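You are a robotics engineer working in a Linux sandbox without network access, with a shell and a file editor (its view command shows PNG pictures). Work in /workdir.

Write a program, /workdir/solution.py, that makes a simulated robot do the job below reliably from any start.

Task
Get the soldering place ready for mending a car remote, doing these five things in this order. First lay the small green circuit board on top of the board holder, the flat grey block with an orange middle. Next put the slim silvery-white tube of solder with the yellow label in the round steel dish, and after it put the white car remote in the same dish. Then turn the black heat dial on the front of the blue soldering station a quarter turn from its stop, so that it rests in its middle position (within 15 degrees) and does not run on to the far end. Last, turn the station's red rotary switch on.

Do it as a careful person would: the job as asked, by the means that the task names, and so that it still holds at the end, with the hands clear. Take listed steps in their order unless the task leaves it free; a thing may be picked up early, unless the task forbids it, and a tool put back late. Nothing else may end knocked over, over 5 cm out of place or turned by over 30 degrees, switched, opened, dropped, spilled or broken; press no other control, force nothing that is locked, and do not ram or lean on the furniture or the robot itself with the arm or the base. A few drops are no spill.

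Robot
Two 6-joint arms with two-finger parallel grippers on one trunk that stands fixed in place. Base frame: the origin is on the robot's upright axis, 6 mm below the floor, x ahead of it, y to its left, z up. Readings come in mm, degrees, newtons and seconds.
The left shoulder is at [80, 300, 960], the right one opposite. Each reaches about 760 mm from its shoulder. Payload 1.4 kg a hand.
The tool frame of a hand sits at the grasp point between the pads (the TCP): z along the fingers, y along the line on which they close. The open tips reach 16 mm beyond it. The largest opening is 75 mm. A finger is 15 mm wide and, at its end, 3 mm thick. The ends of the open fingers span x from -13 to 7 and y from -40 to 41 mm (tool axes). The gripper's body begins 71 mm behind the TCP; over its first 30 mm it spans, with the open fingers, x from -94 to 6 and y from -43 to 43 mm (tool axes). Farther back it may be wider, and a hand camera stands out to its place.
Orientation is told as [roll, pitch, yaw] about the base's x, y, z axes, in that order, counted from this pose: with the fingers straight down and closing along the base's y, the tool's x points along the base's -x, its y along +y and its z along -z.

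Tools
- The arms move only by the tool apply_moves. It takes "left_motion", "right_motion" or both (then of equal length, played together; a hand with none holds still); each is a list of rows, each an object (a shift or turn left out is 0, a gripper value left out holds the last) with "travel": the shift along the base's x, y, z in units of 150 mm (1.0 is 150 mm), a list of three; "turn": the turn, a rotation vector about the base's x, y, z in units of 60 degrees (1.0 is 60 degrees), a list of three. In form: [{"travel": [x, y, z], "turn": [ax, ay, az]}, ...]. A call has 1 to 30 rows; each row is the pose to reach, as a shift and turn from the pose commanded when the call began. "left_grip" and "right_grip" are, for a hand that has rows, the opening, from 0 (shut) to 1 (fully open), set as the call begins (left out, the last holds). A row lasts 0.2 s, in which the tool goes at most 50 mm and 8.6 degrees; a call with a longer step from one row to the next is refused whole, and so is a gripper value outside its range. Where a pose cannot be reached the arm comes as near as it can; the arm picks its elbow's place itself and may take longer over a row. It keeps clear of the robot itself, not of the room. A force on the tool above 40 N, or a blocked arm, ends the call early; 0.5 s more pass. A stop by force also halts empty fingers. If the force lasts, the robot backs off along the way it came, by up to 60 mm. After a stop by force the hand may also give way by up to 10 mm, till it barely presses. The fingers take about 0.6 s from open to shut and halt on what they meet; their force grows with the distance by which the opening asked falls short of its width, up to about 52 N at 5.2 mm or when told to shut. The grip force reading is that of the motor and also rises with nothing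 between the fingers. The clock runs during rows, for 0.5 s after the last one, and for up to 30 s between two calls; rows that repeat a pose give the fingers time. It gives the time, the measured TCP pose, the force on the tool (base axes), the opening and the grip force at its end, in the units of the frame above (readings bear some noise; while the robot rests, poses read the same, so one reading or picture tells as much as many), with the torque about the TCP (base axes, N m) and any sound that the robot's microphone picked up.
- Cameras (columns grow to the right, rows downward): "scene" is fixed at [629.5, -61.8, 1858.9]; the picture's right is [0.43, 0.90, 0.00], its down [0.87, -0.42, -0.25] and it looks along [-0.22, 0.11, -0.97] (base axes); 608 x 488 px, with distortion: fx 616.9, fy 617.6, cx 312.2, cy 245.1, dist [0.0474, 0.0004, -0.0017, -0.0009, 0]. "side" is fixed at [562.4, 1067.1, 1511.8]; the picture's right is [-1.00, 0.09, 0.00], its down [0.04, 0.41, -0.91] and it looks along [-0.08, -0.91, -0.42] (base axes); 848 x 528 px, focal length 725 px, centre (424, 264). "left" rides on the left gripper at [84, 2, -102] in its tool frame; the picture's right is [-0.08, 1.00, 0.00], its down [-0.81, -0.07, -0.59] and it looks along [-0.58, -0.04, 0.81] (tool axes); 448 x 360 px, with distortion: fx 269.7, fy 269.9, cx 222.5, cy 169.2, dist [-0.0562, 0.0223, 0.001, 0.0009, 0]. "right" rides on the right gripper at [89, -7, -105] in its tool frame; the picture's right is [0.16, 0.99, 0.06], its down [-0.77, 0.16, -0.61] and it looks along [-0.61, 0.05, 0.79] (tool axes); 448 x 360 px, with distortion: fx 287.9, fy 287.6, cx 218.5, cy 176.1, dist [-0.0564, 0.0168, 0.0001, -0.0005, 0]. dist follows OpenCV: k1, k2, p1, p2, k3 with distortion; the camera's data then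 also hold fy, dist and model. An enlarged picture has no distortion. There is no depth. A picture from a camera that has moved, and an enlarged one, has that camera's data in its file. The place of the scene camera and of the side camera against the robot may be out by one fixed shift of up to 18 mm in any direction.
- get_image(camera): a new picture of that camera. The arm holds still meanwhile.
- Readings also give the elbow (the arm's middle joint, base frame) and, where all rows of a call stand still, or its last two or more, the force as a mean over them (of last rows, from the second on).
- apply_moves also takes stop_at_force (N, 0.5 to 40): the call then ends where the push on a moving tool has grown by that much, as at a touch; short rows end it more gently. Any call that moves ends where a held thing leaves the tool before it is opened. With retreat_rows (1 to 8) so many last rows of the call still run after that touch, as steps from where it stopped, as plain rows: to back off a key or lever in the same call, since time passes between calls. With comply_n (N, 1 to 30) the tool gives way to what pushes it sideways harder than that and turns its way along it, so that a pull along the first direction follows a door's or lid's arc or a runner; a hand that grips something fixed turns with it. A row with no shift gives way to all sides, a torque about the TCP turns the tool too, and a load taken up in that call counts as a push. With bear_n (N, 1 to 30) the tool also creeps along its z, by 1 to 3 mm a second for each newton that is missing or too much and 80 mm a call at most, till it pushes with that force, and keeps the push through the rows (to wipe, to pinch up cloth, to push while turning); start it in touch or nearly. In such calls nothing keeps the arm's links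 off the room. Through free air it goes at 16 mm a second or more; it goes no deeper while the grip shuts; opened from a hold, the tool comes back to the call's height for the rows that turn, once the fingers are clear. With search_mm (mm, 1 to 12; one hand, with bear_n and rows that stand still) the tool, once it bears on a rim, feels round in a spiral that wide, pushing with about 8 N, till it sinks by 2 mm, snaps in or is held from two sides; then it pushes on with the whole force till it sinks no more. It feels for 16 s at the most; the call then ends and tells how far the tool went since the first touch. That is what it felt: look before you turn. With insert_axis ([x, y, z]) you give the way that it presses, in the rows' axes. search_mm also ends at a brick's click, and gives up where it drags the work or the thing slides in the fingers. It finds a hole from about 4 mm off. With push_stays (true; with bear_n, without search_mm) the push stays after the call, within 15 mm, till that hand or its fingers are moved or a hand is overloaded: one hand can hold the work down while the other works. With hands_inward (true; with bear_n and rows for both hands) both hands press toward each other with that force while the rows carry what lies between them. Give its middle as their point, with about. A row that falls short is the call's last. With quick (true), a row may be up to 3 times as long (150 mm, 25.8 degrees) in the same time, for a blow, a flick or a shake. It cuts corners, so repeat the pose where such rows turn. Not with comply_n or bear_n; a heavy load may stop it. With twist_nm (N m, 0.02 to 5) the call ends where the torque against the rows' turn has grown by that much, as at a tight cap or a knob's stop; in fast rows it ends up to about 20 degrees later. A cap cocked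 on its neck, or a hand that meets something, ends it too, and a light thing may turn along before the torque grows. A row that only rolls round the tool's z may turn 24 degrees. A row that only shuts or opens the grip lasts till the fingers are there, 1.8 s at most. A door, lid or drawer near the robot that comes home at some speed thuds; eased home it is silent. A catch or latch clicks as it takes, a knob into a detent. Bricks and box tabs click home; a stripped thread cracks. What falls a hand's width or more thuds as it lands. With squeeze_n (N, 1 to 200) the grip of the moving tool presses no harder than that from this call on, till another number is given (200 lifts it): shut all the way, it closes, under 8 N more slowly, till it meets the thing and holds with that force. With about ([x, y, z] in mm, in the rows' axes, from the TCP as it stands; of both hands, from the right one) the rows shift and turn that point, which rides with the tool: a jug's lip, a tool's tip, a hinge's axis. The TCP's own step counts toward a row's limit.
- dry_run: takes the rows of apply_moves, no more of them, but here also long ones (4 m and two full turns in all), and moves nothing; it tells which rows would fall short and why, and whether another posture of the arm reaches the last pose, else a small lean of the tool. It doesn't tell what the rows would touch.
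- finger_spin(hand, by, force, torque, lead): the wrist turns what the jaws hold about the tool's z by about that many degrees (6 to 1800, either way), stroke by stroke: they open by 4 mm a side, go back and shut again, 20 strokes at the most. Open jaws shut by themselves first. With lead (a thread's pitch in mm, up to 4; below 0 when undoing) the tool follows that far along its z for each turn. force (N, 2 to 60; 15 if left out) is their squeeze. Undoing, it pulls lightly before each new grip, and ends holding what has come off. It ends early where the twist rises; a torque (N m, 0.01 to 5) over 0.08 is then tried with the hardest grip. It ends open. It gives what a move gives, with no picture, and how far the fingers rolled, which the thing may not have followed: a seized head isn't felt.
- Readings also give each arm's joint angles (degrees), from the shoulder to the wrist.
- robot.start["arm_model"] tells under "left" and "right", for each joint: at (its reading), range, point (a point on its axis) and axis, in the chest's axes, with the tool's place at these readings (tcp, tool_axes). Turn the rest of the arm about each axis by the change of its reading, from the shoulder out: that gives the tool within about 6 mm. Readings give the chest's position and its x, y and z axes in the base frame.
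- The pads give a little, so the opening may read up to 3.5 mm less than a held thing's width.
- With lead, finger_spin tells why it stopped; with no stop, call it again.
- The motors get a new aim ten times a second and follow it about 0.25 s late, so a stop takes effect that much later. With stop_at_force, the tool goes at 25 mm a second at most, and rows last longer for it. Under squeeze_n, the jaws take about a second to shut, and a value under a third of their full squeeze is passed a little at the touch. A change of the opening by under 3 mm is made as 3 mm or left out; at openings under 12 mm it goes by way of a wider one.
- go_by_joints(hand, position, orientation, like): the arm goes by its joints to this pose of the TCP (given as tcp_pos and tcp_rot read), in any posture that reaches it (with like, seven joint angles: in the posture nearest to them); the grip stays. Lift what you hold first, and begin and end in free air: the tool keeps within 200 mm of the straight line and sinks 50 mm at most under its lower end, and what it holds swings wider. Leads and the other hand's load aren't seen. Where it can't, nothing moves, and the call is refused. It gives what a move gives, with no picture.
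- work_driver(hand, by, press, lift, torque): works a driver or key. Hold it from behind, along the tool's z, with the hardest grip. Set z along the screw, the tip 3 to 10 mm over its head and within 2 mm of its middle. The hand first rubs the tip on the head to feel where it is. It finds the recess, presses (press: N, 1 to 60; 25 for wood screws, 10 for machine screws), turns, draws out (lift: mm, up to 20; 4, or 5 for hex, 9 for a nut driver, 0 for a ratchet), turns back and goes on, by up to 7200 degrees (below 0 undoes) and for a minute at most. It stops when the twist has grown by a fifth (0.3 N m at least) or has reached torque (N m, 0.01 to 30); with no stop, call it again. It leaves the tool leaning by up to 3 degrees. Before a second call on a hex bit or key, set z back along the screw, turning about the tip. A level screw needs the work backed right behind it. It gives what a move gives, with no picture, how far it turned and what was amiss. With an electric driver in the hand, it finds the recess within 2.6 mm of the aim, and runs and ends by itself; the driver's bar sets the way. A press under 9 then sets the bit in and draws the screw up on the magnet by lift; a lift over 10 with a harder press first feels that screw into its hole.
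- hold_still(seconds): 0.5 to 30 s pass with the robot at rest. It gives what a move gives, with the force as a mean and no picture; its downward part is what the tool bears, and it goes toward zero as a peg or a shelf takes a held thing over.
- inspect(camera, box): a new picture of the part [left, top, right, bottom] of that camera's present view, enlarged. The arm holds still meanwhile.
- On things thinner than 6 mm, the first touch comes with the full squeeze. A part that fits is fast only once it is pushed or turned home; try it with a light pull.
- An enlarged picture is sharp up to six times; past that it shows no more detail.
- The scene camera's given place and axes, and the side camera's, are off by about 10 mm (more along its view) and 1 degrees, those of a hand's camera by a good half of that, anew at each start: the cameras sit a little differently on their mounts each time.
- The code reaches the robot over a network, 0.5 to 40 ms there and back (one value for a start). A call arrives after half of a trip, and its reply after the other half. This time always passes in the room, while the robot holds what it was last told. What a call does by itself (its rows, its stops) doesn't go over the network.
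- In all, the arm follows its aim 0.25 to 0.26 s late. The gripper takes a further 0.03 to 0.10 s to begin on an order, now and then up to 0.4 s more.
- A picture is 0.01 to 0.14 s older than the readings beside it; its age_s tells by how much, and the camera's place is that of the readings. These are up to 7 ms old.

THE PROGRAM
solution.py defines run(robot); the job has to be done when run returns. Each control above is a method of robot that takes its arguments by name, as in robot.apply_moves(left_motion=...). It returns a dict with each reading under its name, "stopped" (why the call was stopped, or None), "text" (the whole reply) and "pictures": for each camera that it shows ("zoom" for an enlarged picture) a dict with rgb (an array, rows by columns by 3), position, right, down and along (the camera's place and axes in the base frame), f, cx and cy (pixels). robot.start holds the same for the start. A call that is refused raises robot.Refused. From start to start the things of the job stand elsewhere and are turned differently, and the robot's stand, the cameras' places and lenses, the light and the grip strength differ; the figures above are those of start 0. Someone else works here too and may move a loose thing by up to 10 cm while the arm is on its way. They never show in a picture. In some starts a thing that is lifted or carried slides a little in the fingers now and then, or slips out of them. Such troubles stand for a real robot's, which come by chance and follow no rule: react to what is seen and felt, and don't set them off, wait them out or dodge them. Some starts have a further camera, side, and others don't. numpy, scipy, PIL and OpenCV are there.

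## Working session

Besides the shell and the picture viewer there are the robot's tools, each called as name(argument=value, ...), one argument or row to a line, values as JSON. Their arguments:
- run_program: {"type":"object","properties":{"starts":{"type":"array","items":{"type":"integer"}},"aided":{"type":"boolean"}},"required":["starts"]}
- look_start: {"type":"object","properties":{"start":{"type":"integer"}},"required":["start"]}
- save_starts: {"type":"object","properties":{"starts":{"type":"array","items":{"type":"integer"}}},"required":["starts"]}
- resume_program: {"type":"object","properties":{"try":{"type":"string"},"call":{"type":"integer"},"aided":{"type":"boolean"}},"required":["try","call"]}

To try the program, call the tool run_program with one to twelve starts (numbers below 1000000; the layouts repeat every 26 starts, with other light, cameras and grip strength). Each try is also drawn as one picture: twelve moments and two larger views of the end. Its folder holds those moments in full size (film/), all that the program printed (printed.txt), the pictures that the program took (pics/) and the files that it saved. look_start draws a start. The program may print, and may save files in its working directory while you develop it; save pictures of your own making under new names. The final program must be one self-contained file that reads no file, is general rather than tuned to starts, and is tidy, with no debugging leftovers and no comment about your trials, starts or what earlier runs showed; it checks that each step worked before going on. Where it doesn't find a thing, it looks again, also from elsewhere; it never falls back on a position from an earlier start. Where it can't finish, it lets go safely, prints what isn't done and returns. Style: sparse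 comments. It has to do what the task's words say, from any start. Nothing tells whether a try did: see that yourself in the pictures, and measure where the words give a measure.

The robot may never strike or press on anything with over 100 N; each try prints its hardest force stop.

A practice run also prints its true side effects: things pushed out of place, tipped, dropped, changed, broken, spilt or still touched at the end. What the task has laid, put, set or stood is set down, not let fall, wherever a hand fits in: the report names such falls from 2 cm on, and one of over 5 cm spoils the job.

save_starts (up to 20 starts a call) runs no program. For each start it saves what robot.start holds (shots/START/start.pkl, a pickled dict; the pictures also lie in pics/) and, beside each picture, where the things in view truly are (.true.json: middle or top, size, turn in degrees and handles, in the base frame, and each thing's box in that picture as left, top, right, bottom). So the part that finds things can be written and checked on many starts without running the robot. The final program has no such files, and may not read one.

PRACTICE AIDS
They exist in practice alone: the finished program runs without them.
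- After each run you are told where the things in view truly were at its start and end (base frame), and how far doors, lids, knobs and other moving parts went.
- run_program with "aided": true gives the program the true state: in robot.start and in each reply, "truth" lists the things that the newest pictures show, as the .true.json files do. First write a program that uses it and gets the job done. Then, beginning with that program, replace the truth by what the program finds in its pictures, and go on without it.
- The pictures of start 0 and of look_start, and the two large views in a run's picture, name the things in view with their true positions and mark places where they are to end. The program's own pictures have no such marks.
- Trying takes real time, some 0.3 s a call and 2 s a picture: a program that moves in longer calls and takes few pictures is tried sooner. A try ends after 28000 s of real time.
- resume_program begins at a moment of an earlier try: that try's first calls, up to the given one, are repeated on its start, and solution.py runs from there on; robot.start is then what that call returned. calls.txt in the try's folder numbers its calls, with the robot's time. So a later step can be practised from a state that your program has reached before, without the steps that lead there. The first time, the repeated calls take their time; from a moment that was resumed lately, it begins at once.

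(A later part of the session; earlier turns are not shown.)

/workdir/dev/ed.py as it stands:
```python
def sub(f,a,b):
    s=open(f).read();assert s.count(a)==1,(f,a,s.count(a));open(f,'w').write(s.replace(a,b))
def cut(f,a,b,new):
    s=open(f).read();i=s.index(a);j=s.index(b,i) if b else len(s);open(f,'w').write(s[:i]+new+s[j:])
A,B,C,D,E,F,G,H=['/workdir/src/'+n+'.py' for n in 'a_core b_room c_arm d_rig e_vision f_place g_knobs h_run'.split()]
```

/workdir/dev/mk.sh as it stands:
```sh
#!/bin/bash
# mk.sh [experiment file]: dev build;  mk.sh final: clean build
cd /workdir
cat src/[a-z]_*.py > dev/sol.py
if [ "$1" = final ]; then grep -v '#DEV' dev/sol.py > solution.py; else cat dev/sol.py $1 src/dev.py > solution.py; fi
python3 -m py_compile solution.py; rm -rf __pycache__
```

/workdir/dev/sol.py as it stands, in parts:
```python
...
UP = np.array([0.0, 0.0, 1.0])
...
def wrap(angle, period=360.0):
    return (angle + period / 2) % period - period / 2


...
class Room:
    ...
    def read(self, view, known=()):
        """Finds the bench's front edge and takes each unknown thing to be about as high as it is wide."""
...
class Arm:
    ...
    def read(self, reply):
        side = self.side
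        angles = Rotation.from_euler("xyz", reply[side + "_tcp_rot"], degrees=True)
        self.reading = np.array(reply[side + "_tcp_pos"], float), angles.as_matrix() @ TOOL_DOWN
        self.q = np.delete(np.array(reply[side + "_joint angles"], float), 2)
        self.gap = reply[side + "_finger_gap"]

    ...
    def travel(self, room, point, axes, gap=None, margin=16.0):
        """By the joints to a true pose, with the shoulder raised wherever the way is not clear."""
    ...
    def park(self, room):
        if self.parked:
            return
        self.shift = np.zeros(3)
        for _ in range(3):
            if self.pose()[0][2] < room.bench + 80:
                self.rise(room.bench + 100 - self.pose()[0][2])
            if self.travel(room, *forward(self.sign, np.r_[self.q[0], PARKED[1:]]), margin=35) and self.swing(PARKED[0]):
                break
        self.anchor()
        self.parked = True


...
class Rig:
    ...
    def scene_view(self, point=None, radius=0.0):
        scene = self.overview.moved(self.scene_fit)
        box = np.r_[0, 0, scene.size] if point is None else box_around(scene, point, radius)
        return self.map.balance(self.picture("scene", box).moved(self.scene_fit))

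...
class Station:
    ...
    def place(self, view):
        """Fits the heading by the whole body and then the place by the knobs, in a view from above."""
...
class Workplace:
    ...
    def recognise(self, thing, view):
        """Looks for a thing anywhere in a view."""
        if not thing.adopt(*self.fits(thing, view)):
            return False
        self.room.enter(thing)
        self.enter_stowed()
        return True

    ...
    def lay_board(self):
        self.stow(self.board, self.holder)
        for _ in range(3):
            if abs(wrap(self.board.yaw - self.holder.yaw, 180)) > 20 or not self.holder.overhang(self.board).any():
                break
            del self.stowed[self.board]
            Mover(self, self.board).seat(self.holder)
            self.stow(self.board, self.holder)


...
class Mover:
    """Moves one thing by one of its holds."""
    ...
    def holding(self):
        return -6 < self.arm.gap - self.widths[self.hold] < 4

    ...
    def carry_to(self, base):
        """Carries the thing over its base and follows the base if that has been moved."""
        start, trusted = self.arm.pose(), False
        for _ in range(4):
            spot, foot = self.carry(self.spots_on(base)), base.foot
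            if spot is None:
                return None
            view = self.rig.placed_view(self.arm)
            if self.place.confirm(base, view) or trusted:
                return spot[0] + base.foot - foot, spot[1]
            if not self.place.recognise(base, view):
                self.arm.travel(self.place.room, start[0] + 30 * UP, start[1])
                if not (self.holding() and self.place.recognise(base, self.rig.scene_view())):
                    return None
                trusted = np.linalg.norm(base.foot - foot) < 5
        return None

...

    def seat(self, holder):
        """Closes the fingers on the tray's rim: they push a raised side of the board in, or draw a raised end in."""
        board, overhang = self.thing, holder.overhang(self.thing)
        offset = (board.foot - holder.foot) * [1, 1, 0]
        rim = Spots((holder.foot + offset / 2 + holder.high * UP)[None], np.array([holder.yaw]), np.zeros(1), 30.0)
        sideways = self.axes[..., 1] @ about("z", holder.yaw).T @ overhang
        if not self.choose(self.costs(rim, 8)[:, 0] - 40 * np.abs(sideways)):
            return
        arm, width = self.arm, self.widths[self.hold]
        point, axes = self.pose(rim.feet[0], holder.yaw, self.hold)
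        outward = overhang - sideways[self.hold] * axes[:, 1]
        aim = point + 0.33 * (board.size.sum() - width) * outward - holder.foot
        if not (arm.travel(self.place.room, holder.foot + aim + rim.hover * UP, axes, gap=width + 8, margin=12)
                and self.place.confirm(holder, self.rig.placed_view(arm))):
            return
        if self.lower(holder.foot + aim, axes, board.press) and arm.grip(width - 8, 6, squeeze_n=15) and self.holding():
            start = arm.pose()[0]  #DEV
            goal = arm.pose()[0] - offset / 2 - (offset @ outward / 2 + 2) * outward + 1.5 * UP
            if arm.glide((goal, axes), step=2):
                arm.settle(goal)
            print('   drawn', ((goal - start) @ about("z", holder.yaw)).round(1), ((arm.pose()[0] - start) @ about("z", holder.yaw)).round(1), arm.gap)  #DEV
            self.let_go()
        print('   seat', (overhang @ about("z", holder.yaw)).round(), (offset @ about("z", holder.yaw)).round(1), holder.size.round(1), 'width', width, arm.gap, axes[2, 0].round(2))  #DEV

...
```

View /tmp/a.png

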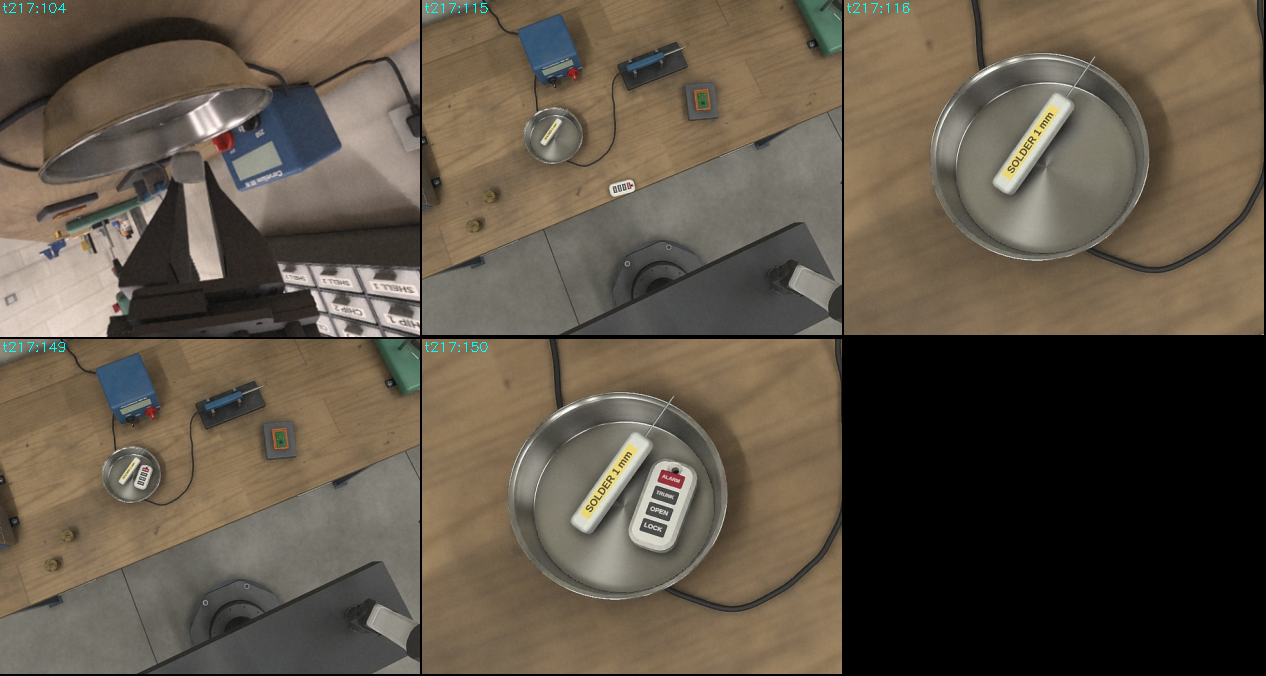

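```bash
cd /workdir && for d in runs/02[5678]_* runs/036_*; do echo -n "${d: -3}: "; grep -v '^$' $d/printed.txt | awk '/^checkpoint 1/{p=1} /^checkpoint 3/{p=0} p' | grep -E "confirm steel dish|set down" | sed -E 's/ +confirm steel dish/D/;s/ +set down/S/;s/ +0\. *\] 0.0/]/;s/\] [0-9.]+$/]/' | tr -s ' ' | tr '\n' ' '; echo; done
```

```text
160: D 0.92 [ 0.3 -2.7] S [ 2.3 -2.6 5.1] D 0.93 [0.8 0.4] S [-0.3 0.2 0.8] 
164: D 0.98 [-0.2 -0.6] S [ 0.3 -0.3 -0.3] D 0.97 [0.3 0.3] S [0.1 0.6 0.9] 
167: D 0.98 [0.3 9.2] S [-1.1 0.3 2. ] D 0.97 [-4.5 -0.8] S [-0.6 0.7 -2. ] 
168: D 0.97 [0.2 0.1] S [2.4 1.2 4.1] D 0.95 [1.3 0.5] S [ 1.1 -0.4 0.4] 
169: D 0.92 [-1.7 0.6] S [ 2.8 -1.4 0.7] D 0.92 [ 0.7 -1.] S [ 0.7 -0.8 4.3] 
170: D 0.94 [0.2 1.9] S [-0. 0.7 2.9] D 0.93 [-1. 0.8] S [ 0. -0.3 -0.7] 
173: S [ 0.1 0.6 -0.9] D 0.85 [ 2. -1.3] S [ 3. -0.3 1.9] D 0.82 [-0.2 4.1] S [0.3 0.4 2.1] 
174: D 0.87 [ 3.3 -3.1] S [ 1.3 -1.5 3.8] D 0.86 [0.1 1.] S [ 2.5 -0.6 0.4] 
175: D 0.83 [ 0.5 -1.7] S [ 1.4 -0.5 -0.3] D 0.91 [ 6.5 -3.4] S [ 1.3 -1.4 1.1] 
180: D 0.95 [-4.7 0.8] S [ 1.1 -0.6 -1.9] D 0.98 [-1.7 0.] S [ 0.4 -1.7 -0.4] 
160: 
184: D 0.95 [-3.7 0.6] S [-0.4 -0.7 -0.2] D 0.98 [-2.4 -0.] S [ 0. -0.1 0.9] 
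189: S [ 1.9 -0.5 -0.7] D 0.93 [-3.3 -1.3] S [ 1.5 -0.8 1.1] D 0.93 [-1.1 -0.3] S [ 1.9 -0.3 4.3] 
191: D 0.8 [ 7.2 -8.1] S [ 4.2 -1.1 4.9] D 0.86 [ 6.6 -2.7] S [ 1. -0.8 4.3] 
192: D 0.85 [ 1.9 -4.6] S [ 3.5 -0.1 2.3] D 0.92 [ 2.2 -4.8] S [ 0.4 -0.5 -0.1] 
197: S [3.3 3. 6.8] D 0.92 [-3.7 -0.1] S [ 2.3 -0.1 0.5] D 0.98 [-1.3 -0.] S [ 0.8 -0.6 -0.5] 
198: D 0.97 [-1.6 -2.1] S [2.1 0.6 2.1] D 0.48 [-55.7 -6.9] D 0.98 [ 0.2 -1.4] S [-0.4 0.3 0.1] 
201: D 0.91 [-0.7 -0.2] S [ 1.2 -0.1 0.7] D 0.91 [-0.7 0.2] S [ 1.2 1. -0. ] 
202: D 0.97 [-0.6 1.9] S [ 1.5 -0.5 1.8] D 0.99 [-1.1 0.9] S [1. 1.1 2.1] 
203: D 0.89 [-0.5 3.1] S [ 1.9 -1.6 -1.1] D 0.93 [1.2 4.4] S [4. 0.5 4.1] 
204: D 0.92 [-0.7 -0.9] S [ 2.2 -1. -0.2] D 0.93 [ 1.4 -1.7] S [0.9 0.1 1.2] 
205: D 0.86 [0.1 0.3] S [ 1.5 -0.1 2.8] D 0.92 [ 1.1 -1.] S [2. 0.3 1.2] 
207: D 0.98 [ 3.8 -1.9] S [-0.1 -0.8 1.4] D 0.94 [-0.6 -1.6] S [-0.3 -0.6 0.8] 
182: D 0.95 [-0.6 0.9] S [1.4 0.2 0.6] D 0.98 [-1.2 0.1] S [-1.4 -0.9 0.3] 
183: D 0.81 [0.7 7.9] S [ 3. -0.6 5. ] D 0.87 [-0.1 -1.] S [0.7 0.7 2.1] 
185: D 0.0 [8050.4 204.4] D 0.0 [31214. 953.] S [ 2.9 -1. 7. ] D 0.92 [ 2.1 -5.1] S [ 1.4 -0.5 4. ] 
186: D 0.91 [-1.6 -1.1] S [ 1.6 -0.2 1.9] D 0.9 [ 0.2 -1.4] S [ 2.2 -0.7 4.5] 
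187: D 0.95 [-1.5 -2.4] S [ 1.2 0.6 -1.2] D 0.98 [-0.8 -0.1] S [-0.6 -0.1 -1.2] 
188: D 0.94 [-2.9 -1.3] S [ 0.7 0.6 -0.4] D 0.95 [-4.1 0.7] S [-0.2 1.8 1.2] 
190: D 0.97 [-1. 0.9] S [ 0.3 0.2 -0.2] D 0.98 [-0.2 -0.2] S [-0.1 -0.1 -0.5] 
193: D 0.94 [-10.9 -4.7] S [-0.6 0.8 0.1] D 0.96 [-5.2 -0.5] S [-0.6 0.5 -3. ] 
194: D 0.98 [-0.7 -0.] S [0.5 1.4 2.3] D 0.96 [-1. -0.9] S [ 0.4 -0.3 -1.5] 
195: D 0.92 [-0.4 -0.2] S [ 0.6 -0.4 3.1] D 0.91 [-0.5 0.8] S [-0.9 0.2 0.4] 
196: D 0.0 [-107. 163.3] D 0.0 [-103. 179.7] S [-0.1 1.3 0.2] D 0.93 [-0.6 -0.3] S [-0.7 -0.4 -0.7] 
199: S [0.2 1.5 1.1] D 0.87 [ 3.2 -4.] S [1.4 0.1 6.1] D 0.9 [ 1.7 -5.5] S [0.7 0.1 0.8] 
200: D 0.87 [-4. 0.5] S [ 0.8 -0.1 1.4] D 0.88 [8.1 7.1] S [ 0.8 -0.2 2.8] 
206: D 0.94 [-3.2 2.7] S [ 0.1 -0.3 1.3] D 0.95 [-1.3 -0.6] S [0. 0.4 0. ] 
208: D 0.98 [-1.5 -0.6] S [1. 0.5 0.7] D 0.98 [ 0.6 -0.2] S [0.4 0.3 1. ] 
209: D 0.88 [-0.1 4.] S [ 6.5 -1.1 8.5] D 0.93 [0.6 1.9] S [-0. 0.1 2. ] 
210: D 0.87 [0.8 2.7] S [0.2 0.4 3.7] D 0.97 [-0.9 0.8] S [ 0.2 -1.4 0.3] 
211: D 0.89 [1.7 4.2] S [ 3.5 -0.4 2.2] D 0.93 [-1.1 -0.] S [ 1. -1.2 2.8] 
212: D 0.92 [ 0.1 -1.2] S [ 2.6 -2.4 1.6] D 0.88 [1.9 0.5] S [ 0.8 -0.2 1.1] 
213: D 0.89 [-4. -1.6] S [ 2.2 1. -0.6] D 0.96 [-2.1 -1.2] S [0.2 0.1 0.1] 
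214: D 0.94 [-3.7 -1.] S [0.7 1.5 0.8] D 0.9 [-3.4 -0.9] S [ 0.2 0.8 -1.4] 
215: S [-0.1 0.6 -0.2] D 0.88 [-2.5 0.2] S [ 1. -1.1 3.2] D 0.93 [-1.1 0.4] S [ 5.2 -1.8 1.9] 
216: D 0.98 [-0.7 0.9] S [ 1. 0.6 -1.2] D 0.97 [-1.1 1.7] S [ 0. -0.6 -0.4] 
217: D 0.76 [ 8.5 -17.] D 0.77 [-3.7 -6.8] S [ 6.3 -2.8 13.2] D 0.8 [ 8.3 -9.6] S [ 4.3 -0.6 2.3] 
```

```bash
cd /workdir && cat > /tmp/ed1.py <<'EOF'
exec(open('dev/ed.py').read())
sub(F,'''            if not self.place.recognise(base, view):
                self.arm.travel(self.place.room, start[0] + 30 * UP, start[1])
                if not (self.holding() and self.place.recognise(base, self.rig.scene_view())):
                    return None
''','''            seen = self.place.recognise(base, view)
            if base.hollow or not seen:  # a hand may see the dish nearly edge-on
                self.arm.travel(self.place.room, start[0] + 30 * UP, start[1])
                if not (self.holding() and (self.place.recognise(base, self.rig.scene_view()) or seen)):
                    return None
''')
sub(F,'''        for _ in range(3):
            if abs(wrap(self.board.yaw''','''        for liking in (40, -40, 40, -40):
            if abs(wrap(self.board.yaw''')
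sub(F,'''Mover(self, self.board).seat(self.holder)''','''Mover(self, self.board).seat(self.holder, liking)''')
sub(F,'''    def seat(self, holder):
        """Closes the fingers on the tray's rim: they push a raised side of the board in, or draw a raised end in."""
''','''    def seat(self, holder, liking):
        """Closes the fingers on the tray's rim: they push a raised edge of the board in (as liked), or else draw it in."""
''')
sub(F,'''- 40 * np.abs(sideways)''','''- liking * np.abs(sideways)''')
sub(F,'liking in (40, -40, 40, -40)','push in (True, False, True, False)')
sub(F,'seat(self.holder, liking)','seat(self.holder, push)')
sub(F,'''    def seat(self, holder, liking):
        """Closes the fingers on the tray's rim: they push a raised edge of the board in (as liked), or else draw it in."""
''','''    def seat(self, holder, push):
        """Closes the fingers on the tray's rim, to push the board's raised edge in or to draw it in by the other two."""
''')
sub(F,'- liking * np.abs(sideways)','+ (-40 if push else 40) * np.abs(sideways)')
EOF
python3 /tmp/ed1.py && dev/mk.sh && cd dev && (timeout 500 python3 smoke.py 4 2>&1 | grep -E -A8 "Traceback" | head -30); echo done
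```

```text
done
```

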